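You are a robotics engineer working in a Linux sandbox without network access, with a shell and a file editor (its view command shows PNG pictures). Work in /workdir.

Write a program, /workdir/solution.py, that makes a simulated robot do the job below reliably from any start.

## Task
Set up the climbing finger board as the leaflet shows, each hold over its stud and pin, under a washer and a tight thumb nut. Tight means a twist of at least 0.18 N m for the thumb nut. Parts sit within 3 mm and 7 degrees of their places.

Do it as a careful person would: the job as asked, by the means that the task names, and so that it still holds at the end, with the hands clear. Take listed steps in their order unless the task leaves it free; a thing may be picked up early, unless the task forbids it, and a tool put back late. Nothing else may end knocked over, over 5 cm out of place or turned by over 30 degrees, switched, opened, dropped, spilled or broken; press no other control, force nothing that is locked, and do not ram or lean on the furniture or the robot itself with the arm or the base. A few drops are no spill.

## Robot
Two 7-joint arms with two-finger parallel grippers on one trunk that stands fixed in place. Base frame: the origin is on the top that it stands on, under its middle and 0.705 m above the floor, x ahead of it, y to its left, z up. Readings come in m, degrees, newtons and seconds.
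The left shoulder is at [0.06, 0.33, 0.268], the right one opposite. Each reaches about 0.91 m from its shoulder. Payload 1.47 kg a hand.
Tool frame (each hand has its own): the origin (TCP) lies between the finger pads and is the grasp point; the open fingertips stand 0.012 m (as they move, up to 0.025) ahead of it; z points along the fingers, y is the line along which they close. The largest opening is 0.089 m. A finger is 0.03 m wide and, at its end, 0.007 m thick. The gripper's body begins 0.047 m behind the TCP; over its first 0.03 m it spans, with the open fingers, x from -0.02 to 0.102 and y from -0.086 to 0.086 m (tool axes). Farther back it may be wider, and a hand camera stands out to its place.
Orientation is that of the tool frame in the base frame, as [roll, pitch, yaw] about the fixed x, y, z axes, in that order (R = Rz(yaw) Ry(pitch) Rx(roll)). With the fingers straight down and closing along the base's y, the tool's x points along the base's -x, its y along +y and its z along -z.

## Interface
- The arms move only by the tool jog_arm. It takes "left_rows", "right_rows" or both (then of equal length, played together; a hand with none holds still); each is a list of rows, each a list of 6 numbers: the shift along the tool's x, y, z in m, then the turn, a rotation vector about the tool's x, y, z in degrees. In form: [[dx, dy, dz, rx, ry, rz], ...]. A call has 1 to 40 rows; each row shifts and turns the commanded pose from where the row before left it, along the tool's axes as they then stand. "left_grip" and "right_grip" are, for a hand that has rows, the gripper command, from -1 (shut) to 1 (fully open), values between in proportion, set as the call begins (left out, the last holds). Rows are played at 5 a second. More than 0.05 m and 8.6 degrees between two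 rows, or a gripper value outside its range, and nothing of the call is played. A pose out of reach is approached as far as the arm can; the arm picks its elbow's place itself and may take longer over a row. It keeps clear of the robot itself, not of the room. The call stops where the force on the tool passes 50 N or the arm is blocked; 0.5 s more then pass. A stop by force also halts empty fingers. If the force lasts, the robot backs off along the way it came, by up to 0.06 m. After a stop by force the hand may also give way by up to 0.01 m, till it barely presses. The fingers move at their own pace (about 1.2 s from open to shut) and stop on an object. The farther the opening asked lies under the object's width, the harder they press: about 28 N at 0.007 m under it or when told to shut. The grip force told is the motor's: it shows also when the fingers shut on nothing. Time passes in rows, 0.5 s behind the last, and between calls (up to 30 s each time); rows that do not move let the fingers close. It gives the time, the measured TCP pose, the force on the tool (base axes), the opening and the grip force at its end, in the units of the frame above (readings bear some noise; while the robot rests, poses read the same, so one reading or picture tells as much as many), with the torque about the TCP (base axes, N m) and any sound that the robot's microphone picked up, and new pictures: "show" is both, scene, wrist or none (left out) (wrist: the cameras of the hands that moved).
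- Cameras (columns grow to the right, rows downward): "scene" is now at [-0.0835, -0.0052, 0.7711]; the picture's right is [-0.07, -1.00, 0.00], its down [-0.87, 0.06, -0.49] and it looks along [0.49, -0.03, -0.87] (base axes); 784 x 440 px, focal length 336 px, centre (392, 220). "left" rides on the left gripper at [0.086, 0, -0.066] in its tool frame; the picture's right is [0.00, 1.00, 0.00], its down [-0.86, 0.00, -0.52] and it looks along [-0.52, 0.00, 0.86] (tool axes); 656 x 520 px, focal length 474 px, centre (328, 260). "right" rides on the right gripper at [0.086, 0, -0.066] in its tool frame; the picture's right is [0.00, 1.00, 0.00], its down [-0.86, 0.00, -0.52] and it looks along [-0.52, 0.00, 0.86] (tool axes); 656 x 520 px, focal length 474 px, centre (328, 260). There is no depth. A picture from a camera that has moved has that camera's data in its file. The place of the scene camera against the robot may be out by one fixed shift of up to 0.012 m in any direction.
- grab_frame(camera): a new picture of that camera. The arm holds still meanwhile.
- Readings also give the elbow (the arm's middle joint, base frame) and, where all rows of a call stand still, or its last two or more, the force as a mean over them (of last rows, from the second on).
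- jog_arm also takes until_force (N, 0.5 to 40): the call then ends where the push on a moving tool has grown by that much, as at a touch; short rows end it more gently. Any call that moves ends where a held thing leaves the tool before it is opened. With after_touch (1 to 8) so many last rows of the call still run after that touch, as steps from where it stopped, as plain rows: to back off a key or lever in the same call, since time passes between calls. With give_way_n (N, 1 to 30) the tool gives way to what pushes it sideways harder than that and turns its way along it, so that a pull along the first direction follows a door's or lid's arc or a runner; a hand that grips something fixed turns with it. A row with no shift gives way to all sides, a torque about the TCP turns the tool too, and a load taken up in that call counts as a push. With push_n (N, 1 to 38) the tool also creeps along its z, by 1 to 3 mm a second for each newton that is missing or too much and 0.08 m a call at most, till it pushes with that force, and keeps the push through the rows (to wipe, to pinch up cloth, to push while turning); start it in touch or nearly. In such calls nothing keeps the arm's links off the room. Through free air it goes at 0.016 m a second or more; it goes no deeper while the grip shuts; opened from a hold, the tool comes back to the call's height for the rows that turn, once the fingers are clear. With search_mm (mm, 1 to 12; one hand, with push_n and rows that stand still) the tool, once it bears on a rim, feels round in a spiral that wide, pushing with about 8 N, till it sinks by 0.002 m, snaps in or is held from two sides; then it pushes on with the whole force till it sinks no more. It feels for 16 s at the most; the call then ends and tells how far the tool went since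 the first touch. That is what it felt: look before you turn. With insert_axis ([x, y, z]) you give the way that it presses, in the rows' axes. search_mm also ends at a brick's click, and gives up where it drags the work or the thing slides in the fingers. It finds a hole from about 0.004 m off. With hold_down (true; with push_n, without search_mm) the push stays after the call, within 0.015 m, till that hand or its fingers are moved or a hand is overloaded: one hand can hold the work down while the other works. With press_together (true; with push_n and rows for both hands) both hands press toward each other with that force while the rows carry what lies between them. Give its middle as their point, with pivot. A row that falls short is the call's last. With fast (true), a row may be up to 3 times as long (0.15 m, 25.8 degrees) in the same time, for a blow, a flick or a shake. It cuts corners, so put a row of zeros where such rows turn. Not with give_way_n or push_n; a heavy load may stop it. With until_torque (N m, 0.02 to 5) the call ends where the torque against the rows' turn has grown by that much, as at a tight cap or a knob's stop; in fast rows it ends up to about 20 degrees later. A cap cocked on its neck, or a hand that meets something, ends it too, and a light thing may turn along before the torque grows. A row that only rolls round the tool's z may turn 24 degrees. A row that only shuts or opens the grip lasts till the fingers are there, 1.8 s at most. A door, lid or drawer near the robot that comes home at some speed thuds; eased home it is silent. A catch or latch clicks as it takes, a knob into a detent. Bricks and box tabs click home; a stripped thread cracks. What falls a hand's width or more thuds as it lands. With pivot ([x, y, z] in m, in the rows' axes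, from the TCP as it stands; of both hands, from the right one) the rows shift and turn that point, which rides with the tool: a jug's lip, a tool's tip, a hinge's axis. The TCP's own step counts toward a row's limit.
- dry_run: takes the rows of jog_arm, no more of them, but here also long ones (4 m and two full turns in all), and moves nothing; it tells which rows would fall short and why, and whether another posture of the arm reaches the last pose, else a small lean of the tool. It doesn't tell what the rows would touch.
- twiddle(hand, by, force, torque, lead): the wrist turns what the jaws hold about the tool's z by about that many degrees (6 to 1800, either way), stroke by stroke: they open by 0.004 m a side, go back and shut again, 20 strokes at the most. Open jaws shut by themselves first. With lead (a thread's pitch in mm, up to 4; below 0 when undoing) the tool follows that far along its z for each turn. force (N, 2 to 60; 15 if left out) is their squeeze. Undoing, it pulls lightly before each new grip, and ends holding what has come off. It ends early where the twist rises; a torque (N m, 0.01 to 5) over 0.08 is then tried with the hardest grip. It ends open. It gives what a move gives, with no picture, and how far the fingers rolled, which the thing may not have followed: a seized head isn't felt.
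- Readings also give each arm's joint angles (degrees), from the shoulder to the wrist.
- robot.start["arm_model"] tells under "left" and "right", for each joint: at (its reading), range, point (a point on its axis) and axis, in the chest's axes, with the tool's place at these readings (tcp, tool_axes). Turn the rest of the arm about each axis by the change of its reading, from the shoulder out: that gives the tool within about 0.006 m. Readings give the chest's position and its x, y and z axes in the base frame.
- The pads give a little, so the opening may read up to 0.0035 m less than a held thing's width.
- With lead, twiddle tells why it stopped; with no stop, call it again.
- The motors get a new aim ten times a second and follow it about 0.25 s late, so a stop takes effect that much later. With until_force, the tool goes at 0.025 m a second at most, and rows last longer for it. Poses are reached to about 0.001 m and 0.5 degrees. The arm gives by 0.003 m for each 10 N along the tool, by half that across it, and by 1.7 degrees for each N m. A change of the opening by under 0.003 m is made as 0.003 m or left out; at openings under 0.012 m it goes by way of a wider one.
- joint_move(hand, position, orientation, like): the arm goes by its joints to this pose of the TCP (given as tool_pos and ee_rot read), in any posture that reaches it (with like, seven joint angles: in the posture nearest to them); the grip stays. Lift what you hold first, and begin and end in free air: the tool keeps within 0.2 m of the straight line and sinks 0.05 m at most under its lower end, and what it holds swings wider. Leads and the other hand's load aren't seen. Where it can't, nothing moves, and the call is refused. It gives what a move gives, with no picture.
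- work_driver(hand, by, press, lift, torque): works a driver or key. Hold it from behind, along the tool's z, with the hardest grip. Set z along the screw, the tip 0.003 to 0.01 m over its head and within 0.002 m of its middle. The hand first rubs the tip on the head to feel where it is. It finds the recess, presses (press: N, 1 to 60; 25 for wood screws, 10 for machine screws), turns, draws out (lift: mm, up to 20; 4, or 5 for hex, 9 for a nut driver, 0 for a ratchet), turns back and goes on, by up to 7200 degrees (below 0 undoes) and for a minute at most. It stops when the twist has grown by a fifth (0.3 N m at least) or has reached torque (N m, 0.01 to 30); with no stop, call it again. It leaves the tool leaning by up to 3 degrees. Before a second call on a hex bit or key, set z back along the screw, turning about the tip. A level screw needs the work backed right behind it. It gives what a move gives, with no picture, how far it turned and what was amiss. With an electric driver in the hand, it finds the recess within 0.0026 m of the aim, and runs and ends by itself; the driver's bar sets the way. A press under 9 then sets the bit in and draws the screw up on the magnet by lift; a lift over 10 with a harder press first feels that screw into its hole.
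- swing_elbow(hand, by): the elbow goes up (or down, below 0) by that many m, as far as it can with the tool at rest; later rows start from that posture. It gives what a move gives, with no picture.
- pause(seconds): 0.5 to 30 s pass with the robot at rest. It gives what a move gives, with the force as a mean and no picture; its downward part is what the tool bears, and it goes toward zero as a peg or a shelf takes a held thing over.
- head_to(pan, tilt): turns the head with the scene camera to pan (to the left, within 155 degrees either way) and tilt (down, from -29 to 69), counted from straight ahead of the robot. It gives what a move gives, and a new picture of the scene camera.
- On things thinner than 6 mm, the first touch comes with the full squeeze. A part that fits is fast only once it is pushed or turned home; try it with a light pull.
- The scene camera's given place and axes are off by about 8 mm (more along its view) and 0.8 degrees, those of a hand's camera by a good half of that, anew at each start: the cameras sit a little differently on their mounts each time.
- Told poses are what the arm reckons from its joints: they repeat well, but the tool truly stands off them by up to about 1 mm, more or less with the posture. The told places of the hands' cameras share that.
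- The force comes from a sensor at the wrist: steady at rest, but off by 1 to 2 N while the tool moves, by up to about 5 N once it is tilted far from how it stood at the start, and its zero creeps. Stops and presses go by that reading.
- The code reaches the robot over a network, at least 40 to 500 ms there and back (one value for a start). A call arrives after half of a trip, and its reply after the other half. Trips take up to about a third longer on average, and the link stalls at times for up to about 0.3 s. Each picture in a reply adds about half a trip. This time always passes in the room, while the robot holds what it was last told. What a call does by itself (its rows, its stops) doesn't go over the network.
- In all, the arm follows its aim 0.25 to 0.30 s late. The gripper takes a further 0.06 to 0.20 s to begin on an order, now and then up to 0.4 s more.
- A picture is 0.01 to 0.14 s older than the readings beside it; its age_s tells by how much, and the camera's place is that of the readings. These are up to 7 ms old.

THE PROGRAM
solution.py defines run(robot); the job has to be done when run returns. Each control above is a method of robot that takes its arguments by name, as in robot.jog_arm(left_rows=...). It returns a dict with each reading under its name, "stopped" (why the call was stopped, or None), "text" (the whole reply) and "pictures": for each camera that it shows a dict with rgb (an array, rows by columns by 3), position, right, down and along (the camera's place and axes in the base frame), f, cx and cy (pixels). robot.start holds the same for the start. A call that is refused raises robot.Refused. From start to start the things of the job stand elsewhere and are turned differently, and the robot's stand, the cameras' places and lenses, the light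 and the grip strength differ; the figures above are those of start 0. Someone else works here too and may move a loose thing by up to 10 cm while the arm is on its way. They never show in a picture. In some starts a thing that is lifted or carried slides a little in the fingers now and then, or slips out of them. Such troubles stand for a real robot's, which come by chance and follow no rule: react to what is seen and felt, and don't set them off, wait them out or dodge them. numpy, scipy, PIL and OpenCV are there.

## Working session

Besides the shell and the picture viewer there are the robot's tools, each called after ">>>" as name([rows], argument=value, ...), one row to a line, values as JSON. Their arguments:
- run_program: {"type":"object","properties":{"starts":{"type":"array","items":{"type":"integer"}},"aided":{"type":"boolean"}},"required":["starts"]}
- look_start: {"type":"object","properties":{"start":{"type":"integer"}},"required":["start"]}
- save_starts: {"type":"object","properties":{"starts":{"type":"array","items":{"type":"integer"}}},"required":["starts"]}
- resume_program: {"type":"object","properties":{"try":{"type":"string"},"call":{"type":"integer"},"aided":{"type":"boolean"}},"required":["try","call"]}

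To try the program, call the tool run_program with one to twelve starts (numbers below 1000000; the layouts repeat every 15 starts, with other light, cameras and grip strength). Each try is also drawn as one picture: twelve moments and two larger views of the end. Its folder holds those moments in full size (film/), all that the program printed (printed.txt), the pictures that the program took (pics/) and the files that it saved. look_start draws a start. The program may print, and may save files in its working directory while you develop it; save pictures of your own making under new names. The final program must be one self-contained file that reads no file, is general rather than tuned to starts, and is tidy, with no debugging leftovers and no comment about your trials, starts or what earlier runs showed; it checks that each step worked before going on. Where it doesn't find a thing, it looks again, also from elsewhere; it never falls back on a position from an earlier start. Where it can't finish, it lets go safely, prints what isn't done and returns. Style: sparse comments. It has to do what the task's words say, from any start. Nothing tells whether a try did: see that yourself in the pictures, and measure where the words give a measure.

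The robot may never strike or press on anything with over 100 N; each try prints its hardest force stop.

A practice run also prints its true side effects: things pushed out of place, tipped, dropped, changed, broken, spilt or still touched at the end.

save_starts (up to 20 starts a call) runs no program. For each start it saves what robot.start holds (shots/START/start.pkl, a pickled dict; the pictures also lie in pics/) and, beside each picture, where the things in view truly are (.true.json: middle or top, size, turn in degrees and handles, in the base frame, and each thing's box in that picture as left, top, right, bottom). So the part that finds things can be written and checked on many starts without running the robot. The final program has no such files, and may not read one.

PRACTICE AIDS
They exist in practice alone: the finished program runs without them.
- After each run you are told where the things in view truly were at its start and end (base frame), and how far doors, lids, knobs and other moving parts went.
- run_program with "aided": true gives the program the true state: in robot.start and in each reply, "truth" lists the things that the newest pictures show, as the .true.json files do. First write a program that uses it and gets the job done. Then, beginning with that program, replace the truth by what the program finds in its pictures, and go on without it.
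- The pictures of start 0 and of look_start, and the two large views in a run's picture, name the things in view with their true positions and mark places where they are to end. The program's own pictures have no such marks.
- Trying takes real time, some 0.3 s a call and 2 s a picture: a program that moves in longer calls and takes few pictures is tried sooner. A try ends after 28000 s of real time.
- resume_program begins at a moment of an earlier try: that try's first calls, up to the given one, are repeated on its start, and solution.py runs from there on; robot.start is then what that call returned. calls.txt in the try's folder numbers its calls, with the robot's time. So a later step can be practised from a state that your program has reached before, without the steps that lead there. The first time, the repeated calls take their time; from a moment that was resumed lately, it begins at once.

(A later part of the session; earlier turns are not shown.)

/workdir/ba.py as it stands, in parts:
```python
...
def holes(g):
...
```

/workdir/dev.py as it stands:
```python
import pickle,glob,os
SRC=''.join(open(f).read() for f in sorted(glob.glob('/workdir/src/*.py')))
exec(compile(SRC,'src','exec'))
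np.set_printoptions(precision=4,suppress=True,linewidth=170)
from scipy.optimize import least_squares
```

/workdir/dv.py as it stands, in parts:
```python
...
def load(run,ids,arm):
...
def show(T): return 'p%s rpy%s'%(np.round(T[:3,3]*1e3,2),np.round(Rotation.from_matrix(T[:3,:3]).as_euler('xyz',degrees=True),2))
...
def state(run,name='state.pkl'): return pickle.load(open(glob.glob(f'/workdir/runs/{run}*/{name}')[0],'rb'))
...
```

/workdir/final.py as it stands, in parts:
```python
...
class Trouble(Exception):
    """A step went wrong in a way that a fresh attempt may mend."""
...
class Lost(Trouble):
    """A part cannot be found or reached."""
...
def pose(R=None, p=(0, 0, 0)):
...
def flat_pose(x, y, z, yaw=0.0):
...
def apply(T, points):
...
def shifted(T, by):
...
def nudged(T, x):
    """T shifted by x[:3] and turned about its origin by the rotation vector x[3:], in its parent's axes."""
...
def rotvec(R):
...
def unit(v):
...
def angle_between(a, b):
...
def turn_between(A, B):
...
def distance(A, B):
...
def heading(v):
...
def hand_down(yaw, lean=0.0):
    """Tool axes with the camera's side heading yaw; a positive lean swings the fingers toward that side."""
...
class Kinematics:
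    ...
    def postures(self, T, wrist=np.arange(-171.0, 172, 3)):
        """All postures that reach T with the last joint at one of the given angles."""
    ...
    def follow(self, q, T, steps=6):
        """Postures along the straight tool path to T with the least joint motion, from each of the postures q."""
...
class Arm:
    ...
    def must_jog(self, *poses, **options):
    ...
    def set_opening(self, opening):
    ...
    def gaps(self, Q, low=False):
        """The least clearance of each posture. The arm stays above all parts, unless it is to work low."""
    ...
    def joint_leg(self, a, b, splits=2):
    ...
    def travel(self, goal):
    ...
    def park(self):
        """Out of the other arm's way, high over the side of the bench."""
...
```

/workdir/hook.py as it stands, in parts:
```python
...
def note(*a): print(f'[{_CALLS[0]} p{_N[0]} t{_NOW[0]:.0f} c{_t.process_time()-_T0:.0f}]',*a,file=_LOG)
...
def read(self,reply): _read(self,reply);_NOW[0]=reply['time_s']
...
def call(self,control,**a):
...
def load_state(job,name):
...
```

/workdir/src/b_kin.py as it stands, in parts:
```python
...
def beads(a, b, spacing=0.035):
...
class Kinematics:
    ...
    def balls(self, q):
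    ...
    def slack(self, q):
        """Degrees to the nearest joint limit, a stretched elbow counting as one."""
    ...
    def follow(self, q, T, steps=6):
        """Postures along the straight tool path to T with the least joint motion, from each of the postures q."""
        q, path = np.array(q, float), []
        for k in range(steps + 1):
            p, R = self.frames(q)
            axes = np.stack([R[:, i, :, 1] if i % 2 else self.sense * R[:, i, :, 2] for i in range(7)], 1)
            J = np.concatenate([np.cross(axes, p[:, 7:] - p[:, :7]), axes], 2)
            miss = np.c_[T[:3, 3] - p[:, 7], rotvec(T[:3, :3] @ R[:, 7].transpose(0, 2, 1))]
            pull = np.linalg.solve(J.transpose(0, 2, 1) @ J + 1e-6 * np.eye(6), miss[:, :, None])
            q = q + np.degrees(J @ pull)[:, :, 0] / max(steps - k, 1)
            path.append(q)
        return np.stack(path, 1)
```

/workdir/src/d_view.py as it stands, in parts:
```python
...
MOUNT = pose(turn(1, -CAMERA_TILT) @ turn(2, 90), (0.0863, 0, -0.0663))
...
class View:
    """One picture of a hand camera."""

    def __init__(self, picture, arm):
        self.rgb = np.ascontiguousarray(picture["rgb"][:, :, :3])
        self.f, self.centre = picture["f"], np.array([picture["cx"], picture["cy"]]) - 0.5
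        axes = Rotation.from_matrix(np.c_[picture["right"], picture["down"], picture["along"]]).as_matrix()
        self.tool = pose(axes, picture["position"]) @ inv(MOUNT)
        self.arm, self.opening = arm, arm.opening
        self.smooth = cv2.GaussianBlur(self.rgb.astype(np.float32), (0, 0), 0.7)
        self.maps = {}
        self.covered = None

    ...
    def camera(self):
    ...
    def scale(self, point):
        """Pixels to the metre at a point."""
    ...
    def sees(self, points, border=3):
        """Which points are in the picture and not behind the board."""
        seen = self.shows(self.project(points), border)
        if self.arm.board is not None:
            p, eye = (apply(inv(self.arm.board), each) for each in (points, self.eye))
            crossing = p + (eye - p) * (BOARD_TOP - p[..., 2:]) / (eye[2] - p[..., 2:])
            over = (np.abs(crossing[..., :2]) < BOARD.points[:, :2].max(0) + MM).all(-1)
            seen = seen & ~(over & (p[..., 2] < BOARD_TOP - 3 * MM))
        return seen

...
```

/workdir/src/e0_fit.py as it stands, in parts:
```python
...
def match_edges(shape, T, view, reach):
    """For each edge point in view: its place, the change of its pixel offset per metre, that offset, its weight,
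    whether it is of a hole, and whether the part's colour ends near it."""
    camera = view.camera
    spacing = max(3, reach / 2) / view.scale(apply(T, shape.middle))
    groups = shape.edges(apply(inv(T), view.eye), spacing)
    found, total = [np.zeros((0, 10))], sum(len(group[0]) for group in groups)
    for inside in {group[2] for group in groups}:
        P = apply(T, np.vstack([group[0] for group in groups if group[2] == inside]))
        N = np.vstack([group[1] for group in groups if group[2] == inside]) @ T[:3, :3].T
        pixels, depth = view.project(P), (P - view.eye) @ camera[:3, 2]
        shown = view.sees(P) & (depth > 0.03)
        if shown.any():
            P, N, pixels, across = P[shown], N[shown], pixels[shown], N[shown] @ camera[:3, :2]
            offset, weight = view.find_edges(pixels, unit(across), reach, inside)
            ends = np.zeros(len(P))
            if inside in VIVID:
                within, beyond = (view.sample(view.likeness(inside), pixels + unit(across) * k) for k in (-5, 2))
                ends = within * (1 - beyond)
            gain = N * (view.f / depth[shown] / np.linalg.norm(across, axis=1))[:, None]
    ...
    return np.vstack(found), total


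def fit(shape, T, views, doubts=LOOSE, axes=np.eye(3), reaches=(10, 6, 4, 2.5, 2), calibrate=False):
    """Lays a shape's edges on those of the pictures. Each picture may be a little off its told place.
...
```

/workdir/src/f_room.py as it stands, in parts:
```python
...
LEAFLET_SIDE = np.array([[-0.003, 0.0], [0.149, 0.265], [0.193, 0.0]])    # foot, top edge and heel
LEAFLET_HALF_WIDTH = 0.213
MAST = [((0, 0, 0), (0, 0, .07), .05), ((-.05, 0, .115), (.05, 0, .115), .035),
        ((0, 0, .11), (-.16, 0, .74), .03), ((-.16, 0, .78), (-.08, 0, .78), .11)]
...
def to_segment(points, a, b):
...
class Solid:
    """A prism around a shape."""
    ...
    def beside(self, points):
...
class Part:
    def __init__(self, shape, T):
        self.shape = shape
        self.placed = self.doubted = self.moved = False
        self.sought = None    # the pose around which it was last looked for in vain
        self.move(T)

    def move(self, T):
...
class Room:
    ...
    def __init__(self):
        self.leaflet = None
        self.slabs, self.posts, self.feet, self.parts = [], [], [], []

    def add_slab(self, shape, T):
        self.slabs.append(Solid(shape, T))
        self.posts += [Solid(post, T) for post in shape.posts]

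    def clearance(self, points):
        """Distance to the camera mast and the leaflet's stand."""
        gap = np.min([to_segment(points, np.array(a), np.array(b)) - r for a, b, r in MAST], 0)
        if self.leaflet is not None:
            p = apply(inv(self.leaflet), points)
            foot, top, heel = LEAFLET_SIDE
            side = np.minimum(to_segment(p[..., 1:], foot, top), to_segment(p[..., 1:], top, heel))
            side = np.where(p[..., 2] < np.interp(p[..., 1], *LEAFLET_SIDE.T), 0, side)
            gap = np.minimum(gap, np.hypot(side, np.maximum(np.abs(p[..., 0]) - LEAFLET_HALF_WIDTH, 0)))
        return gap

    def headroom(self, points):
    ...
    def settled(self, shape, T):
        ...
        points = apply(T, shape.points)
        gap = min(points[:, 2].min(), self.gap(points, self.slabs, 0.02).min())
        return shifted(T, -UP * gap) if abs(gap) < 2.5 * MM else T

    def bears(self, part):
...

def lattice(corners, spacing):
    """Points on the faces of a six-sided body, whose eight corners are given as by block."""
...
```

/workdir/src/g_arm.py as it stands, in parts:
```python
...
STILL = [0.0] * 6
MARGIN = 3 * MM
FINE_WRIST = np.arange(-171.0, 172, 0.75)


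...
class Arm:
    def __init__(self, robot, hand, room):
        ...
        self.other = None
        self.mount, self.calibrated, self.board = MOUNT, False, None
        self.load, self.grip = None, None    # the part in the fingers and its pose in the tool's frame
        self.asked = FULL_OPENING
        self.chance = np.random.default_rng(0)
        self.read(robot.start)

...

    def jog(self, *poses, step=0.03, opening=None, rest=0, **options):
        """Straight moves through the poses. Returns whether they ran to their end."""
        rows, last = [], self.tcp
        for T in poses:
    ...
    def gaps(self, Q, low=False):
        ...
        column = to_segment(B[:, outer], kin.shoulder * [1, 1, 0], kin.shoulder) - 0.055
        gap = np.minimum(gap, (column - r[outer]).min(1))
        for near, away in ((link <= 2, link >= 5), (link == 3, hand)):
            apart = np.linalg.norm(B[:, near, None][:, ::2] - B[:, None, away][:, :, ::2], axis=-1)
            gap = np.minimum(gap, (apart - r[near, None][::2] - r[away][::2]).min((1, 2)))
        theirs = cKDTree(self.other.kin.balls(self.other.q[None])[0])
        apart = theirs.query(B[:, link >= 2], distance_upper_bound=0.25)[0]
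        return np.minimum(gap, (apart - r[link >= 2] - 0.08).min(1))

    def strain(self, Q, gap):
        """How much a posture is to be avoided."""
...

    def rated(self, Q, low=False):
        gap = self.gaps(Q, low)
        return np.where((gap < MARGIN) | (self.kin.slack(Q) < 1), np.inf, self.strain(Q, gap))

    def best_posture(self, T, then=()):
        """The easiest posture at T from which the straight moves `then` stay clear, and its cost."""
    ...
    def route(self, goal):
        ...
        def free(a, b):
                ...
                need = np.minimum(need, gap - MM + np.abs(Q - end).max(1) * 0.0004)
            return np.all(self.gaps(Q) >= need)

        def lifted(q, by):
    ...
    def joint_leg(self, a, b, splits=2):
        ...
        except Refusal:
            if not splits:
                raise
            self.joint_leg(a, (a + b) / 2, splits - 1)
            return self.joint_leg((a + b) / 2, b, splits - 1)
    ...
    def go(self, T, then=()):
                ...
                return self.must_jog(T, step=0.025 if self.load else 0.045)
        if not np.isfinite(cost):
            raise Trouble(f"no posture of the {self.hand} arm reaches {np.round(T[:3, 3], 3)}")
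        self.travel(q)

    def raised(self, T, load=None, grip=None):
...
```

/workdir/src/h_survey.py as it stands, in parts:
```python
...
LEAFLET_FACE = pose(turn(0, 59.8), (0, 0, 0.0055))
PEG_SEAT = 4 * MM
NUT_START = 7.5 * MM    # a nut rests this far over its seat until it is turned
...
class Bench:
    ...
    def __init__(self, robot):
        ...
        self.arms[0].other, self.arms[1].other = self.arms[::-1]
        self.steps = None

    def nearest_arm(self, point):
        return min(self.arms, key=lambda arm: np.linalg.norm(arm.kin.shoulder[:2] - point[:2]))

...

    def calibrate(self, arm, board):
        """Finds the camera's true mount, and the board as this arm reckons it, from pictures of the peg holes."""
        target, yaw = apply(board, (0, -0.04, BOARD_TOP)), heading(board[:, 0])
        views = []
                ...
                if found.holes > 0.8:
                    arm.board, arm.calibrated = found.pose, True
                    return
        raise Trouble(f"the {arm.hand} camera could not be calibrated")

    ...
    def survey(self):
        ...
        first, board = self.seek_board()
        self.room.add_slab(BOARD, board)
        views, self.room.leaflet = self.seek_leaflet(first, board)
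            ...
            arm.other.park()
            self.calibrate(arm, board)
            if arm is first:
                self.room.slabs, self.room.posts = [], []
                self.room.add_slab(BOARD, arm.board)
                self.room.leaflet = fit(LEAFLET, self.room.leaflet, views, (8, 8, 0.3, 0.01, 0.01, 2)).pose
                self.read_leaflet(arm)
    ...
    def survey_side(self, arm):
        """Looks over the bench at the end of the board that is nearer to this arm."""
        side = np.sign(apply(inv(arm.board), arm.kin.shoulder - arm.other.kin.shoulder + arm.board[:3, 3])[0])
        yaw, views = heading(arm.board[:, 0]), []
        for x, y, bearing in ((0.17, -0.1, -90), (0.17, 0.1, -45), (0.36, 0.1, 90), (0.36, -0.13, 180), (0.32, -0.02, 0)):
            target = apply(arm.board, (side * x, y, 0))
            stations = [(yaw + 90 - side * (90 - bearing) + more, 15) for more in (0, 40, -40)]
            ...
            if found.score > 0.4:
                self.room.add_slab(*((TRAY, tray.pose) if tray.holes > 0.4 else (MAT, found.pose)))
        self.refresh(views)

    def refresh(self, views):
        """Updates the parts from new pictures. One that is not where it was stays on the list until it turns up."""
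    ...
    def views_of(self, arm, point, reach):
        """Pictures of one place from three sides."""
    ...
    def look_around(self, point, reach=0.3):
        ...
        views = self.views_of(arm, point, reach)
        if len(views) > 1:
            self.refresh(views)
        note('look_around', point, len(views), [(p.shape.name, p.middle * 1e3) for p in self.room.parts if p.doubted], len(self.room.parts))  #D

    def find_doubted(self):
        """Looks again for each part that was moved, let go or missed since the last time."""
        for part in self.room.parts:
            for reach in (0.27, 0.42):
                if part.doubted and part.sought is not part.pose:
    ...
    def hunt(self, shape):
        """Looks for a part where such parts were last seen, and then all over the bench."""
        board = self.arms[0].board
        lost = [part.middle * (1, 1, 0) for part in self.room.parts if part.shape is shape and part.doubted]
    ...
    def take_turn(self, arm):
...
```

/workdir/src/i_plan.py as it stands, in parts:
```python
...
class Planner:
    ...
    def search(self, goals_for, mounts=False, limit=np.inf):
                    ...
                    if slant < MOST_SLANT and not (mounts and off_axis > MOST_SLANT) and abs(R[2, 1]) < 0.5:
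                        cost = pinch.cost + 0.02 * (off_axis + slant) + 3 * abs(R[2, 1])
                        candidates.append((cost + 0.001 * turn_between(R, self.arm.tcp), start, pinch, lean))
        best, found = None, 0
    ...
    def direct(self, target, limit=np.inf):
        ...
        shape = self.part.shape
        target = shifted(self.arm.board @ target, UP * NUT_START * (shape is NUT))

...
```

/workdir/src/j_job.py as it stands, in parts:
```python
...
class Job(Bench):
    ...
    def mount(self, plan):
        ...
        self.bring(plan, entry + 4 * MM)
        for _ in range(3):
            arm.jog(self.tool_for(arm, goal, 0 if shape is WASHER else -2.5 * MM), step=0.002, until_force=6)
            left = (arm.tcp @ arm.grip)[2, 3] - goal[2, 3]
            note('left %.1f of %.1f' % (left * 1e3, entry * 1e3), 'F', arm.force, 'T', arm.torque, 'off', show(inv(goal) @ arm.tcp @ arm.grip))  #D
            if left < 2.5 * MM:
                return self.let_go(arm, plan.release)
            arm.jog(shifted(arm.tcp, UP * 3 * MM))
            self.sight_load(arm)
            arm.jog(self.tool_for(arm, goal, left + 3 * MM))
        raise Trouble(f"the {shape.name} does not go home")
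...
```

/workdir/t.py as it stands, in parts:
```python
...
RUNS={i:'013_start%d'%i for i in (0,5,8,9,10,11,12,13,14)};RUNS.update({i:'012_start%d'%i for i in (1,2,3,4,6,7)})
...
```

```bash
cd /workdir && cat > t2.py <<'E'
from dv import *
from t import RUNS
for s in range(15):
    d=state(RUNS[s])
    print(s,'leaf',np.round(d['leaflet'][:3,3]*1e3),' '.join(f'{n[-3:]}({T[0,3]:.3f},{T[1,3]:.3f},{T[2,3]*1e3:.0f},t{angle_between(T[:3,2],UP):.0f})' for n,T,pl in d['parts'] if np.hypot(T[0,3]-.06,T[1,3]-.33)>.71 and T[1,3]>0))
for s in range(15,25):
    prev=None
    for f in sorted(glob.glob(f'runs/016_start{s}/p???.pkl')):
        p=pickle.load(open(f,'rb'))
        if p['hand']=='left' and (abs(p['q'][0])>163 and p['tcp'][0,3]>.7 or prev): print(s,f[-7:-4],p['q'],show(p['tcp']))
        prev=p['hand']=='left' and abs(p['q'][0])>163 and p['tcp'][0,3]>.7
E
python t2.py | cut -c1-210 | head -60
```

```text
0 leaf [308. 201.   2.] her(0.765,0.230,17,t9) her(0.806,0.273,15,t15) nut(0.857,0.281,3,t39)
1 leaf [309. 200.   1.] her(0.767,0.231,22,t178) her(0.808,0.271,22,t179)
2 leaf [308. 201.   0.] her(0.766,0.231,17,t2) her(0.807,0.272,20,t180) nut(0.777,0.162,2,t12) nut(0.825,0.225,8,t52)
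3 leaf [308. 200.   1.] her(0.808,0.272,20,t179) her(0.767,0.231,21,t172) peg(0.788,0.322,9,t0)
4 leaf [308. 200.   1.] her(0.766,0.230,17,t4) her(0.807,0.272,17,t1) nut(0.756,0.145,3,t14) nut(0.794,0.173,14,t83)
5 leaf [307. 202.  -1.] her(0.807,0.271,20,t178) her(0.766,0.230,21,t177) nut(0.878,0.267,1,t0) nut(0.782,0.359,2,t14)
6 leaf [308. 202.   2.] her(0.764,0.230,21,t177) her(0.805,0.272,16,t3) nut(0.785,0.187,8,t50) peg(0.782,0.308,9,t0)
7 leaf [307. 201.  -0.] her(0.764,0.229,16,t4) her(0.805,0.271,16,t2) nut(0.817,0.217,7,t51)
8 leaf [307. 201.   0.] her(0.765,0.231,18,t7) her(0.806,0.273,17,t1)
9 leaf [306. 202.  -1.] her(0.766,0.231,17,t5) her(0.807,0.272,17,t5)
10 leaf [308. 201.  -2.] her(0.777,0.223,18,t4) her(0.818,0.265,21,t179)
11 leaf [309. 202.  -1.] her(0.764,0.231,21,t175) her(0.804,0.272,21,t176) nut(0.822,0.196,-0,t2)
12 leaf [308. 202.   1.] her(0.806,0.273,17,t174)
13 leaf [307. 200.   1.] her(0.765,0.229,18,t6) her(0.805,0.270,20,t4) peg(0.781,0.354,11,t91)
14 leaf [307. 202.   1.] her(0.763,0.230,16,t5) her(0.804,0.271,21,t172) peg(0.788,0.159,-0,t0) peg(0.794,0.321,8,t0)
16 061 [ 170.7  -55.7 -140.2   61.1  -33.5   73.4  -14. ] p[725.  189.4 118.6] rpy[-179.9   -0.2  -40.5]
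16 062 [ 167.8  -63.2 -135.1   63.   -42.4   69.1  -10.8] p[725.  188.6  50.3] rpy[179.9   0.2 -41. ]
16 063 [111.9 -48.8 -90.1 134.2 -57.9  62.5  28. ] p[457.5 210.2  93.3] rpy[179.9  -0.1 -30.1]
16 066 [ 167.9  -55.1 -147.5   61.1  -21.    62.7  -39.5] p[764.5 232.5 118.6] rpy[-179.9  -10.2  -54.6]
16 067 [ 162.6  -63.1 -138.6   63.9  -33.9   57.8  -34.4] p[762.7 234.4  50.1] rpy[-179.9  -10.   -54.5]
16 096 [ 168.4  -53.3 -155.9   66.3  -17.    44.9  169.4] p[809.3 270.1 116.5] rpy[-179.8   20.   159.1]
16 097 [ 168.6  -59.3 -156.    66.6  -22.9   38.7  176.4] p[813.2 270.1  54.6] rpy[179.8  20.2 162.7]
16 098 [ 86.1  24.3 -62.4 131.8  56.2  25.8 130.4] p[533.8 135.5  96.5] rpy[179.8  19.9 149.9]
17 064 [ 170.2  -56.2 -138.9   60.7  -34.8   74.2   -4.9] p[725.  190.5 119.3] rpy[-179.9    0.   -31.8]
17 065 [ 168.   -62.5 -136.6   63.5  -40.8   68.3   -4.1] p[725.6 191.   50.7] rpy[179.8   0.  -33.6]
17 066 [112.  -49.1 -90.1 134.1 -58.1  62.8  28. ] p[458.2 211.2  92.9] rpy[179.9   0.  -30.1]
17 069 [ 164.9  -53.8 -142.1   66.8  -32.2   59.4    1.2] p[763.7 232.4 118.6] rpy[179.9 -10.  -20.9]
17 070 [ 163.3  -59.7 -140.8   69.2  -38.5   53.6    5.3] p[762.4 233.3  52.7] rpy[179.9  -9.9 -19.9]
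17 071 [150.7 -53.  -94.2 129.2 -71.9  60.4  66.4] p[376.9 -24.8  91.2] rpy[180.  -10.1 -30.2]
18 061 [ 170.7  -55.8 -140.2   60.9  -33.2   73.7  -21.2] p[723.8 189.5 117.5] rpy[179.7   0.  -47.5]
18 062 [ 167.8  -61.4 -137.2   65.5  -40.7   67.   -20. ] p[722.8 191.   49.9] rpy[-179.6   -0.1  -50.1]
18 063 [111.6 -50.4 -89.6 134.6 -59.6  63.4  -0.9] p[456.3 210.7  91.9] rpy[-179.7   -0.2  -60.1]
18 066 [ 167.5  -55.3 -146.1   61.7  -23.8   61.9  -29.5] p[766.4 229.6 118. ] rpy[179.8 -10.  -46.3]
18 067 [ 163.7  -61.9 -140.3   64.9  -33.4   56.4  -25.5] p[763.9 229.1  52.3] rpy[179.8 -10.1 -46.3]
18 068 [148.7 -51.1 -95.7 129.6 -66.9  53.8  32. ] p[376.2 -28.2  92.7] rpy[-179.9  -10.3  -60.3]
18 071 [ 164.7  -54.  -142.    72.3  -65.3   50.7   71.9] p[805.1 270.4 117.3] rpy[180.  -30.2  29.3]
18 072 [ 162.7  -61.5 -138.7   72.   -75.3   49.1   77. ] p[804.3 270.2  54.4] rpy[180.  -30.1  28.8]
19 061 [ 170.6  -56.3 -139.6   60.8  -34.3   73.5  -15.5] p[725.9 189.6 116.2] rpy[-179.8   -0.1  -42.2]
19 062 [ 168.4  -62.2 -137.    63.4  -40.    68.2  -15. ] p[725.7 189.   52.6] rpy[179.7  -0.2 -44.2]
19 063 [111.3 -45.9 -90.5 134.8 -55.6  59.8  26.4] p[458.  210.7  94.2] rpy[179.7  -0.5 -30.1]
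19 066 [ 166.9  -54.9 -144.6   63.4  -27.8   60.6  -12. ] p[767.4 229.8 118.2] rpy[179.7  -9.8 -31.3]
19 067 [ 163.3  -62.  -139.    65.8  -38.2   55.4  -10.1] p[767.7 229.5  52.8] rpy[-179.5  -10.1  -34. ]
19 068 [151.2 -52.1 -94.6 128.4 -71.1  59.8  66.2] p[380.1 -27.6  93.7] rpy[180.  -10.3 -30. ]
19 134 [ 172.7  -64.2 -128.2   55.4  -65.2   65.1  -10.5] p[801.1 153.9 131.3] rpy[-159.6   -7.8  -52.2]
19 135 [ 138.8  -62.2 -106.5   83.3  -54.    52.1  -29.3] p[751.2 210.3 177.6] rpy[-171.6  -26.   -63.7]
19 138 [ 169.8  -56.  -151.7   65.3    6.1   43.1  -46.8] p[803.  169.3 123.3] rpy[171.1 -32.  -43. ]
19 139 [ 165.3  -65.4 -141.8   62.1  -11.    41.7  -39.8] p[807.2 174.6  69.8] rpy[171.6 -30.1 -43.1]
19 140 [ 144.1  -50.3 -126.2   83.8  -17.3   42.2  -51.3] p[756.5 232.2 171.9] rpy[-177.3  -32.1  -61.5]
19 143 [ 170.   -56.3 -151.6   64.6    4.8   44.   -46.9] p[802.5 168.6 122.3] rpy[171.9 -31.3 -44.5]
19 144 [ 164.5  -64.8 -140.9   64.5  -12.9   39.6  -39. ] p[804.7 171.7  68.3] rpy[172.8 -30.5 -43.8]
19 145 [ 144.1  -50.6 -126.    83.3  -17.8   42.9  -50.7] p[756.9 232.9 172.1] rpy[-177.7  -31.9  -61.1]
19 148 [ 170.2  -54.3 -152.8   68.     5.1   41.3  -46.7] p[799.  170.7 121.8] rpy[173.6 -31.1 -44.7]
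19 149 [ 164.8  -63.3 -142.6   67.   -12.1   37.7  -39.6] p[801.3 172.8  65.5] rpy[174.4 -30.2 -45. ]
19 150 [ 143.6  -51.  -125.3   83.3  -18.4   42.9  -50.8] p[756.9 233.7 172.9] rpy[-177.4  -32.1  -61.5]
19 153 [ 169.5  -53.8 -151.8   69.6    3.6   40.1  -46.6] p[797.  170.8 121.2] rpy[174.7 -31.2 -45.8]
19 154 [ 164.1  -62.8 -142.    69.   -14.7   35.1  -37.7] p[801.6 172.9  65.4] rpy[176.  -30.6 -45.1]
19 155 [ 151.4  -52.  -108.3  143.2  -81.2   19.9   15.1] p[261.  -67.4  54.5] rpy[174.8 -29.9 -90.6]
20 067 [ 171.   -55.8 -140.4   60.8  -33.1   73.6  -11. ] p[723.9 187.5 117.7] rpy[179.7   0.  -37.4]
20 068 [ 168.3  -61.7 -137.4   64.4  -40.    67.7  -13.3] p[723.5 189.1  51. ] rpy[180.    0.  -42.9]
20 069 [112.  -45.  -90.8 134.7 -55.   60.   26.7] p[456.  210.1  92.7] rpy[-179.8    0.3  -30. ]
```

```bash
cd /workdir && cp -r src src_bak2 && cat > solution.py <<'E'
exec(open('/workdir/dev.py').read());exec(open('/workdir/hook.py').read())
def run(robot):
    job=Job(robot)
    for arm in job.arms: arm.must_jog(shifted(arm.tcp, UP * max(0.36 - arm.tcp[2, 3], 0)), opening=FULL_OPENING)
    load_state(job,'/workdir/runs/016_start20/state0.pkl')
    a=job.arms[1];job.arms[0].park()
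    r=robot.grab_frame(camera='left');print('grab keys',list(r))
    T=pose(hand_down(-10,40),(0.83,0.266,0.14))
    def post(T,q1):
        Q=a.kin.postures(T,np.arange(-171,172,.1));Q=Q[(Q[:,1]<0)&(Q[:,0]>0)]
        return Q[(np.abs(Q[:,0]-q1)+np.abs(Q[:,6])*.002+np.abs(Q[:,4])*.002).argmin()]
    def say(w,T=None): print(w,a.q,'gap %.1f'%(a.gaps(a.q[None],True)[0]*1e3),'t',_NOW[0],'' if T is None else show(inv(T)@a.tcp),a.stopped)
    q=post(T,173.5);print(q)
    a.travel(q);say('there',T)
    a.call('pause',seconds=3);say('pause',T)
    a.set_opening(.04);say('grip row',T)
    a.set_opening(.08);say('grip row',T)
    a.jog(rest=10);say('10 still',T)
    a.jog(rest=10);say('10 still',T)
    D=shifted(T,-UP*.05)
    for name,kw in (('2 rows',dict(step=.03)),('10 rows',dict(step=.005)),('2 rows force',dict(step=.03,until_force=6)),('10 rows force',dict(step=.005,until_force=6))):
        a.joint_leg(a.q,q);say('reset',T)
        print('  model',a.kin.follow(a.q[None],D,6)[0,-1])
        a.jog(D,**kw);say(name,D)
        a.jog(T,**kw);say(' back',T)
    a.joint_leg(a.q,q);say('reset',T)
    for dz in (.02,.04,.05,.053,.054,0):
        D=shifted(T,-UP*dz);b=post(D,173.5);a.joint_leg(a.q,b);say('joint %.3f'%dz,D);print('  ',a.text.splitlines()[-1][:150])
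    a.jog(shifted(T,-UP*.01));say('jog',None)
    a.call('swing_elbow',hand='left',by=.03);say('swing')
    a.set_opening(.04);say('grip row')
E
```

```text
(no output)
```

>>> run_program(starts=[20])

```text
start 20: the program ran to its end; ended at 58 s after 32 calls; force stops 0; side effects: none; picture: runs/017_start20/film.png
truly, at the start (base frame, m): red climbing hold middle [0.243, -0.082, 0.02], turned 136.0 degrees; thick washer middle [0.683, 0.148, 0.018], turned 45.0 degrees; blue climbing hold middle [0.185, -0.277, 0.02], turned -38.0 degrees; thick washer middle [0.724, 0.19, 0.018], turned 45.0 degrees; yellow climbing hold middle [0.166, -0.187, 0.02], turned 45.0 degrees; thick washer middle [0.765, 0.231, 0.018], turned 45.0 degrees; green climbing hold middle [0.313, -0.28, 0.02], turned 105.0 degrees; thick washer middle [0.806, 0.272, 0.018], turned 45.0 degrees; dark finger rung middle [0.175, -0.069, 0.019], turned 45.0 degrees; pale finger rung middle [0.072, -0.116, 0.016], turned -126.0 degrees; climbing peg middle [0.71, 0.413, 0.044], turned -41.0 degrees; climbing peg middle [0.556, 0.357, 0.044], turned 27.0 degrees; climbing peg middle [0.635, 0.441, 0.044], turned 4.0 degrees; thumb nut middle [0.666, 0.331, 0.017], turned -85.0 degrees; thumb nut middle [0.632, 0.365, 0.017], turned 39.0 degrees; thumb nut middle [0.782, 0.361, 0.01], turned -132.0 degrees
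truly, at the end (base frame, m): red climbing hold middle [0.243, -0.082, 0.02], turned 136.0 degrees; thick washer middle [0.683, 0.148, 0.018], turned 45.0 degrees; blue climbing hold middle [0.185, -0.277, 0.02], turned -38.0 degrees; thick washer middle [0.724, 0.19, 0.018], turned 45.0 degrees; yellow climbing hold middle [0.166, -0.187, 0.02], turned 45.0 degrees; thick washer middle [0.765, 0.231, 0.018], turned 45.0 degrees; green climbing hold middle [0.313, -0.28, 0.02], turned 105.0 degrees; thick washer middle [0.806, 0.272, 0.018], turned 45.0 degrees; dark finger rung middle [0.175, -0.069, 0.019], turned 45.0 degrees; pale finger rung middle [0.072, -0.116, 0.016], turned -126.0 degrees; climbing peg middle [0.71, 0.413, 0.044], turned -41.0 degrees; climbing peg middle [0.556, 0.357, 0.044], turned 27.0 degrees; climbing peg middle [0.635, 0.441, 0.044], turned 4.0 degrees; thumb nut middle [0.666, 0.331, 0.017], turned -85.0 degrees; thumb nut middle [0.632, 0.365, 0.017], turned 39.0 degrees; thumb nut middle [0.782, 0.361, 0.01], turned -132.0 degrees
 25.6 p[-0.6 -0.5 0.8] r[-0.0 0.0 0.0] None
reset [ 171.7  -46.  -164.8   84.5  -16.1   11.4    3. ] gap 41.0 t 27.0 p[-0.3 0.0 0.2] r[-0.3 -0.0 0.0] None
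  model [ 173.73  -51.04 -167.77   84.04  -17.06    6.34    4.37]
10 rows [ 166.4  -53.2 -159.2   81.7  -40.4    9.8   21.2] gap 41.0 t 29.7 p[0.4 0.3 -0.4] r[0.4 -0.1 0.0] None
 back [ 156.4  -52.3 -144.1   80.8  -52.7   19.    25.9] gap 41.0 t 32.5 p[0.2 -0.4 -0.1] r[-0.0 0.0 -0.1] None
reset [ 171.7  -46.  -164.9   84.3  -17.6   11.7    4.4] gap 41.0 t 34.0 p[0.3 -0.7 -0.3] r[0.1 -0.1 0.2] None
  model [ 173.27  -51.14 -167.3    83.94  -18.48    6.46    5.43]
2 rows force [ 169.3  -52.1 -162.8   83.   -30.8    7.7   14.5] gap 41.0 t 36.8 p[-0.4 0.7 -0.2] r[-0.1 0.1 -0.2] None
 back [ 161.7  -49.6 -152.    82.   -41.3   15.5   19.8] gap 41.0 t 39.5 p[0.3 -0.2 0.7] r[-0.1 0.0 -0.2] None
reset [ 171.7  -46.1 -164.8   84.3  -18.    11.7    4.7] gap 41.0 t 40.9 p[-0.0 0.1 0.5] r[0.1 -0.1 0.2] None
  model [ 173.15  -51.17 -167.17   83.92  -18.86    6.49    5.7 ]
10 rows force [ 165.8  -53.4 -158.6   81.9  -39.6    9.3   20.1] gap 41.0 t 43.7 p[0.4 0.2 -0.2] r[-0.2 0.2 -0.2] None
 back [ 156.7  -52.1 -144.4   80.9  -52.7   19.    26. ] gap 41.0 t 46.4 p[0.2 0.1 -0.1] r[0.2 0.0 0.2] None
reset [ 171.7  -45.9 -164.9   84.6  -17.1   11.5    4.2] gap 41.0 t 48.0 p[-0.1 -0.1 -0.4] r[-0.0 0.0 -0.2] None
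joint 0.020 [ 172.2  -47.9 -165.7   84.4  -18.     9.5    5. ] gap 41.0 t 49.0 p[1.0 -0.1 -1.0] r[0.0 0.0 -0.2] None
   head pan, tilt: [7.5, 60.9]
joint 0.040 [ 172.7  -50.1 -166.6   84.   -18.7    7.6    5.6] gap 41.0 t 50.0 p[0.7 -0.4 0.0] r[-0.1 0.0 -0.2] None
   head pan, tilt: [7.5, 60.9]
joint 0.050 [ 173.   -51.2 -167.    83.9  -19.     6.6    5.9] gap 41.0 t 50.9 p[0.2 -0.1 -0.1] r[-0.1 0.0 -0.2] None
   head pan, tilt: [7.5, 60.9]
joint 0.053 [ 173.1  -51.5 -167.2   83.8  -19.1    6.3    6. ] gap 41.0 t 51.9 p[-0.2 -0.1 -0.1] r[-0.1 0.0 -0.2] None
   head pan, tilt: [7.5, 60.9]
joint 0.054 [ 173.1  -51.7 -167.2   83.8  -19.2    6.2    6. ] gap 41.0 t 52.8 p[-0.5 -0.2 0.4] r[-0.1 -0.1 -0.2] None
   head pan, tilt: [7.5, 60.9]
joint 0.000 [ 169.4  -46.7 -162.1   84.   -23.4   12.2    8.6] gap 41.0 t 53.8 p[-0.4 0.6 0.7] r[0.0 -0.1 -0.2] None
   head pan, tilt: [7.5, 60.9]
jog [ 169.6  -47.6 -162.5   83.9  -23.7   11.2    8.9] gap 41.0 t 54.7  None
swing [ 175.2  -46.2 -168.9   84.9   -9.    10.    -1.5] gap 41.0 t 56.0  None
grip row [ 175.2  -46.2 -168.9   84.8   -9.    10.    -1.5] gap 41.0 t 57.5  None
```

```bash
cd /workdir && head -16 runs/017_start20/printed.txt | cut -c1-330
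```

```text
grab keys ['stopped', 'text', 'taken', 'pictures']
[ 173.5   -45.62 -166.91   84.67  -13.16   11.09    1.4 ]
there [ 172.   -45.9 -165.1   84.4  -16.8   11.5    3.9] gap 41.0 t 9.9 p[0.6 -0.1 -0.1] r[0.0 0.0 0.0] None
pause [ 171.9  -46.  -165.1   84.4  -16.8   11.5    3.9] gap 41.0 t 13.6 p[0.2 -0.0 0.1] r[0.0 0.0 0.0] None
grip row [ 171.9  -46.  -165.1   84.4  -16.8   11.5    3.9] gap 41.0 t 15.3 p[0.1 -0.0 -0.0] r[0.0 0.0 0.0] None
grip row [ 171.9  -46.  -165.1   84.4  -16.8   11.5    3.9] gap 41.0 t 16.8 p[0.1 -0.0 -0.0] r[0.0 0.0 0.0] None
10 still [ 171.9  -46.  -165.1   84.4  -16.8   11.5    3.9] gap 41.0 t 19.5 p[0.1 -0.0 0.1] r[0.0 0.0 0.0] None
10 still [ 171.9  -46.  -165.1   84.4  -16.8   11.5    3.9] gap 41.0 t 22.2 p[0.1 -0.0 0.1] r[0.0 0.0 0.0] None
reset [ 170.4  -46.3 -163.4   84.2  -20.6   11.8    6.5] gap 41.0 t 23.2 p[0.3 0.1 -0.2] r[0.0 0.0 0.0] None
  model [ 172.26  -51.38 -166.21   83.7   -21.66    6.76    7.75]
2 rows [ 167.6  -52.7 -160.8   82.5  -35.4    8.5   17.4] gap 41.0 t 24.4 p[0.1 0.0 -0.4] r[-0.1 0.1 0.1] None
 back [ 161.7  -49.5 -152.1   82.2  -41.2   15.4   19.7] gap 41.0 t 25.6 p[-0.6 -0.5 0.8] r[-0.0 0.0 0.0] None
reset [ 171.7  -46.  -164.8   84.5  -16.1   11.4    3. ] gap 41.0 t 27.0 p[-0.3 0.0 0.2] r[-0.3 -0.0 0.0] None
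  model [ 173.73  -51.04 -167.77   84.04  -17.06    6.34    4.37]
10 rows [ 166.4  -53.2 -159.2   81.7  -40.4    9.8   21.2] gap 41.0 t 29.7 p[0.4 0.3 -0.4] r[0.4 -0.1 0.0] None
 back [ 156.4  -52.3 -144.1   80.8  -52.7   19.    25.9] gap 41.0 t 32.5 p[0.2 -0.4 -0.1] r[-0.0 0.0 -0.1] None
```

```bash
cd /workdir && python - <<'E'
import re
def sub(f,a,b,n=1):
    s=open('src/'+f).read();assert s.count(a)>=1,(f,a);assert n==0 or s.count(a)==n,(f,a,s.count(a));open('src/'+f,'w').write(s.replace(a,b))
# view
sub('d_view.py','''        axes = Rotation.from_matrix(np.c_[picture["right"], picture["down"], picture["along"]]).as_matrix()
        self.tool = pose(axes, picture["position"]) @ inv(MOUNT)
        self.arm, self.opening = arm, arm.opening
''','''        self.arm, self.tool, self.opening = arm, arm.tcp, arm.opening
''')
sub('d_view.py','''    """One picture of a hand camera."""''','''    """One picture of a hand camera, placed by the tool's reading so that seeing and moving agree."""''')
sub('d_view.py','''        if self.arm.board is not None:
            p, eye = (apply(inv(self.arm.board), each) for each in (points, self.eye))''','''        if self.arm.calibrated:
            p, eye = (apply(inv(self.arm.room.board), each) for each in (points, self.eye))''')
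sub('e0_fit.py','''    spacing = max(3, reach / 2) / view.scale(apply(T, shape.middle))''','''    spacing = max(max(3, reach / 2) / view.scale(apply(T, shape.middle)), 0.6 * MM)''')
# kinematics
sub('b_kin.py','''            pull = np.linalg.solve(J.transpose(0, 2, 1) @ J + 1e-6 * np.eye(6), miss[:, :, None])
            q = q + np.degrees(J @ pull)[:, :, 0] / max(steps - k, 1)
            path.append(q)''','''            for _ in range(2):    # the first joint stands still where it would pass its limit
                pull = np.linalg.solve(J.transpose(0, 2, 1) @ J + 1e-6 * np.eye(6), miss[:, :, None])
                after = q + np.degrees(J @ pull)[:, :, 0] / max(steps - k, 1)
                J[after[:, 0] > np.maximum(self.limits[0, 1] - 1.5, q[:, 0]), 0] = 0
            q = after
            path.append(q)''')
# room
sub('f_room.py','''        self.placed = self.doubted = self.moved = False
''','''        self.placed = self.doubted = self.moved = self.tightened = False
        self.failures = []    # tool poses of the grasps that came to nothing
''')
sub('f_room.py','''        self.leaflet = None
        self.slabs, self.posts, self.feet, self.parts = [], [], [], []

    def add_slab(self, shape, T):
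        self.slabs.append(Solid(shape, T))
        self.posts += [Solid(post, T) for post in shape.posts]

    def clearance(self, points):
        """Distance to the camera mast and the leaflet's stand."""
        gap = np.min([to_segment(points, np.array(a), np.array(b)) - r for a, b, r in MAST], 0)
        if self.leaflet is not None:
            p = apply(inv(self.leaflet), points)
            foot, top, heel = LEAFLET_SIDE
            side = np.minimum(to_segment(p[..., 1:], foot, top), to_segment(p[..., 1:], top, heel))
            side = np.where(p[..., 2] < np.interp(p[..., 1], *LEAFLET_SIDE.T), 0, side)
            gap = np.minimum(gap, np.hypot(side, np.maximum(np.abs(p[..., 0]) - LEAFLET_HALF_WIDTH, 0)))
        return gap
''','''        self.board = self.leaflet = None
        self.trays, self.slabs, self.posts, self.feet, self.parts = [], [], [], [], []

    def set_board(self, T):
        for part in self.parts:
            if part.placed:
                part.move(T @ inv(self.board) @ part.pose)
        self.board, panels = T, [(BOARD, T)] + self.trays
        self.slabs = [Solid(*panel) for panel in panels]
        self.posts = [Solid(post, place) for shape, place in panels for post in shape.posts]

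    def add_tray(self, shape, T):
        self.trays.append((shape, T))
        self.set_board(self.board)

    def on_board(self, point):
        return self.slabs[0].beside(point) < 0

    def leaflet_gap(self, points):
        if self.leaflet is None:
            return np.ones(points.shape[:-1])
        p = apply(inv(self.leaflet), points)
        foot, top, heel = LEAFLET_SIDE
        side = np.minimum(to_segment(p[..., 1:], foot, top), to_segment(p[..., 1:], top, heel))
        side = np.where(p[..., 2] < np.interp(p[..., 1], *LEAFLET_SIDE.T), 0, side)
        return np.hypot(side, np.maximum(np.abs(p[..., 0]) - LEAFLET_HALF_WIDTH, 0))

    def clearance(self, points):
        """Distance to the camera mast and the leaflet's stand."""
        mast = np.min([to_segment(points, np.array(a), np.array(b)) - r for a, b, r in MAST], 0)
        return np.minimum(mast, self.leaflet_gap(points))
''')
sub('f_room.py','''        gap = min(points[:, 2].min(), self.gap(points, self.slabs, 0.02).min())
        return shifted(T, -UP * gap) if abs(gap) < 2.5 * MM else T
''','''        gaps = [min(points[:, 2].min(), self.gap(points, self.slabs, 0.02).min())]
        if T[2, 2] > 0.999:
            gaps += [(post.back @ T)[2, 3] - post.high for post in self.posts if post.beside(T[:3, 3]) < -4 * MM]
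        gap = min(gaps, key=abs)
        return shifted(T, -UP * gap) if abs(gap) < 3 * MM else T
''')
sub('f_room.py','''def lattice(corners, spacing):''','''class Assembly:
    """The board with the rungs and holds on it, to be fitted as one shape; all parts hide what is behind them."""
    middle = BOARD.middle
    corners = BOARD.points[BOARD.points[:, 2] > 0][[0, 1, 3, 2, 0]]

    def __init__(self, room):
        self.room = room
        self.pieces = [(BOARD, np.eye(4), None)] + [(part.shape, inv(room.board) @ part.pose, part)
                                                    for part in room.parts if part.placed and not part.shape.round]

    def border(self, eye, spacing):
        for a, b in zip(self.corners, self.corners[1:]):
            P = beads(a, b, 3 * spacing)[1:-1]
            yield P, unit(np.cross(eye - P, b - a)), "any"

    def edges(self, eye, spacing):
        steps, found = np.arange(0.002, 0.11, 0.004), []
        for shape, T, part in self.pieces:
            others = [other.solid for other in self.room.parts if other is not part]
            groups = shape.edges(apply(inv(T), eye), spacing) + ([] if part else list(self.border(eye, spacing)))
            for P, N, inside in groups:
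                if len(P):
                    P = apply(T, P)
                    rays = apply(self.room.board, P[:, None] + unit(eye - P)[:, None] * steps[:, None])
                    shown = (self.room.gap(rays, others, 2 * MM) > np.minimum(0.15 * steps - MM, 1.5 * MM)).all(1)
                    found.append((P[shown], N[shown] @ T[:3, :3].T, inside))
        return found


def lattice(corners, spacing):''')
# arm
sub('g_arm.py','''        self.mount, self.calibrated, self.board = MOUNT, False, None
''','''        self.mount, self.calibrated = MOUNT, False
''')
sub('g_arm.py','''        self.chance = np.random.default_rng(0)
''','''        self.refused = []    # postures that the robot would not go to
        self.chance = np.random.default_rng(0)
''')
sub('g_arm.py','''    def jog(self, *poses, step=0.03, opening=None, rest=0, **options):
        """Straight moves through the poses. Returns whether they ran to their end."""
        rows, last = [], self.tcp''','''    def hemmed_in(self):
        """Whether the arm reaches over the leaflet with its first joint near the limit, where its elbow sinks."""
        upper = self.kin.link <= 3
        gaps = self.room.leaflet_gap(self.kin.balls(self.q[None])[0, upper]) - self.kin.radius[upper]
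        return self.q[0] > self.kin.limits[0, 1] - 15 and gaps.min() < 0.06

    def jog(self, *poses, **options):
        """Straight moves through the poses. Returns whether they ran to their end."""
        if not poses or not self.hemmed_in():
            return self.play(poses, **options)
        for T in poses:
            for left in range(int(distance(self.tcp, T) / 0.014) + 1, 0, -1):
                if self.q[0] < self.kin.limits[0, 1] - 0.7:
                    self.call("swing_elbow", hand=self.hand, by=0.03)
                way = np.r_[T[:3, 3] - self.tcp[:3, 3], rotvec(T[:3, :3] @ self.tcp[:3, :3].T)]
                if not self.play([nudged(self.tcp, way / left)], **options):
                    return False
                note('hemmed', self.q, 'gap %.1f' % (self.gaps(self.q[None], True)[0] * 1e3), 'z %.1f' % (self.tcp[2, 3] * 1e3))  #D
        return True

    def play(self, poses, step=0.03, opening=None, rest=0, **options):
        rows, last = [], self.tcp''')
sub('g_arm.py','''        gap = np.minimum(gap, (column - r[outer]).min(1))
''','''        gap = np.minimum(gap, (column - r[outer]).min(1) - SELF_MARGIN)
''')
sub('g_arm.py','''(apart - r[near, None][::2] - r[away][::2]).min((1, 2)))''','''(apart - r[near, None][::2] - r[away][::2]).min((1, 2)) - SELF_MARGIN)''')
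sub('g_arm.py','''(apart - r[link >= 2] - 0.08).min(1))''','''(apart - r[link >= 2] - 0.07).min(1))''')
sub('g_arm.py','''MARGIN = 3 * MM
''','''MARGIN = 3 * MM
SELF_MARGIN = 10 * MM
''')
sub('g_arm.py','''    def rated(self, Q, low=False):
        gap = self.gaps(Q, low)
        return np.where((gap < MARGIN) | (self.kin.slack(Q) < 1), np.inf, self.strain(Q, gap))
''','''    def barred(self, Q):
        return np.any([np.abs(Q - q).max(1) < 14 for q in self.refused], 0)

    def rated(self, Q, low=False):
        gap = self.gaps(Q, low)
        return np.where((gap < MARGIN) | (self.kin.slack(Q) < 1) | self.barred(Q), np.inf, self.strain(Q, gap))
''')
sub('g_arm.py','''            return np.all(self.gaps(Q) >= need)
''','''            return np.all(self.gaps(Q) >= need) and not np.any(self.barred(Q) & (np.abs(Q - self.q).max(1) > 28))
''')
sub('g_arm.py','''            if not splits:
                raise
''','''            note('refused leg', splits, self.q, b, show(T), 'gap %.1f' % (self.gaps(b[None])[0] * 1e3))  #D
            if not splits:
                self.refused.append(b)
                raise
''')
sub('g_arm.py','''        if not np.isfinite(cost):
            raise Trouble(f"no posture of the {self.hand} arm reaches {np.round(T[:3, 3], 3)}")
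        self.travel(q)
''','''        for _ in range(3):
            if not np.isfinite(cost):
                break
            try:
                return self.travel(q)
            except Refusal:
                q, cost = self.best_posture(T, then)
        raise Trouble(f"no posture of the {self.hand} arm reaches {np.round(T[:3, 3], 3)}")
''')
# survey
s=open('src/h_survey.py').read()
s=s.replace('PEG_SEAT = 4 * MM','PEG_SEAT = 6 * MM')
s=s.replace('''        self.steps = None

''','''        self.steps = None
        self.board_doubted = False

''')
s=s.replace('''    def calibrate(self, arm, board):
        """Finds the camera's true mount, and the board as this arm reckons it, from pictures of the peg holes."""
        target,''','''    def calibrate(self, arm):
        """Finds the camera's true mount, and with it the board's place, from pictures of the peg holes."""
        board = self.room.board
        target,''')
s=s.replace('''                    arm.board, arm.calibrated = found.pose, True
                    return
''','''                    arm.calibrated = True
                    return self.room.set_board(found.pose)
''')
s=s.replace('self.room.add_slab(BOARD, board)','self.room.set_board(board)').replace('self.calibrate(arm, board)','self.calibrate(arm)')
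s=s.replace('''                self.room.slabs, self.room.posts = [], []
                self.room.add_slab(BOARD, arm.board)
''','')
s=s.replace('''        side = np.sign(apply(inv(arm.board), arm.kin.shoulder - arm.other.kin.shoulder + arm.board[:3, 3])[0])
        yaw, views = heading(arm.board[:, 0]), []
''','''        board = self.room.board
        side = np.sign((arm.kin.shoulder - arm.other.kin.shoulder) @ board[:3, 0])
        yaw, views = heading(board[:, 0]), []
''').replace('target = apply(arm.board, (side * x, y, 0))','target = apply(board, (side * x, y, 0))')
s=s.replace('self.room.add_slab(*(','self.room.add_tray(*(').replace('board = self.arms[0].board','board = self.room.board')
s=s.replace('''    def refresh(self, views):''','''    def follow_board(self, views, reaches=(16, 10, 6, 4, 2.5, 2), start=None):
        """Updates the place of the board, which lies loose and creeps as it is worked on."""
        start = self.room.board if start is None else start
        start = flat_pose(*start[:2, 3], 0, heading(start[:, 0]))
        found = fit(Assembly(self.room), start, views, (4, 4, 0.7, 0.05, 0.05, 1.5), reaches=reaches)
        note('board', show(found.pose), 'sc %.2f seen %.2f' % (found.score, found.seen))  #D
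        self.board_doubted = found.score < 0.45
        if not self.board_doubted:
            self.room.set_board(found.pose)

    def survey_board(self):
        """Pictures of the whole board, whose place is updated from them."""
        middle = apply(self.room.board, UP * BOARD_TOP)
        arm = self.nearest_arm(middle)
        self.take_turn(arm)
        views = self.views_of(arm, middle, 0.34)
        for start in [self.room.board] + [T for T in map(find_board, views) if T is not None]:
            self.follow_board(views, (30, 20, 12, 8, 5, 3, 2), start)
            if not self.board_doubted:
                return views
        raise Lost("the finger board is no longer where it was")

    def refresh(self, views):''')
s=s.replace('''        if len(views) > 1:
            self.refresh(views)
        note(''','''        if len(views) > 1:
            if self.room.on_board(point):
                self.follow_board(views)
            self.refresh(views)
        note(''')
s=s.replace('''        for part in self.room.parts:
            for reach in (0.27, 0.42):''','''        if self.board_doubted:
            self.survey_board()
        for part in self.room.parts:
            for reach in (0.27, 0.42):''')
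assert 'arm.board' not in s
open('src/h_survey.py','w').write(s)
# planner
sub('i_plan.py','self.arm.board','room.board',0)
sub('i_plan.py','target = shifted(room.board @ target','target = shifted(self.room.board @ target')
sub('i_plan.py','''                        cost = pinch.cost + 0.02 * (off_axis + slant) + 3 * abs(R[2, 1])
''','''                        failed = sum(turn_between(R, failure) < 25 for failure in self.part.failures)
                        cost = pinch.cost + 0.02 * (off_axis + slant) + 3 * abs(R[2, 1]) + 1.5 * failed
''')
E
grep -n "board" src/i_plan.py
```

```text
171:        """A plan that ends with the part at its place on the board; a washer is let go a little above it."""
173:        target = shifted(self.room.board @ target, UP * NUT_START * (shape is NUT))
186:        """Free places near the middle of the bench; on the board itself only for want of better."""
189:        holes = apply(room.board, np.c_[PEG_HOLES, np.zeros(6)] * MM)[:, :2]
197:        cost = np.linalg.norm(places - room.board[:3, 3], axis=1) + 12 * np.maximum(0.04 - free, 0)
```

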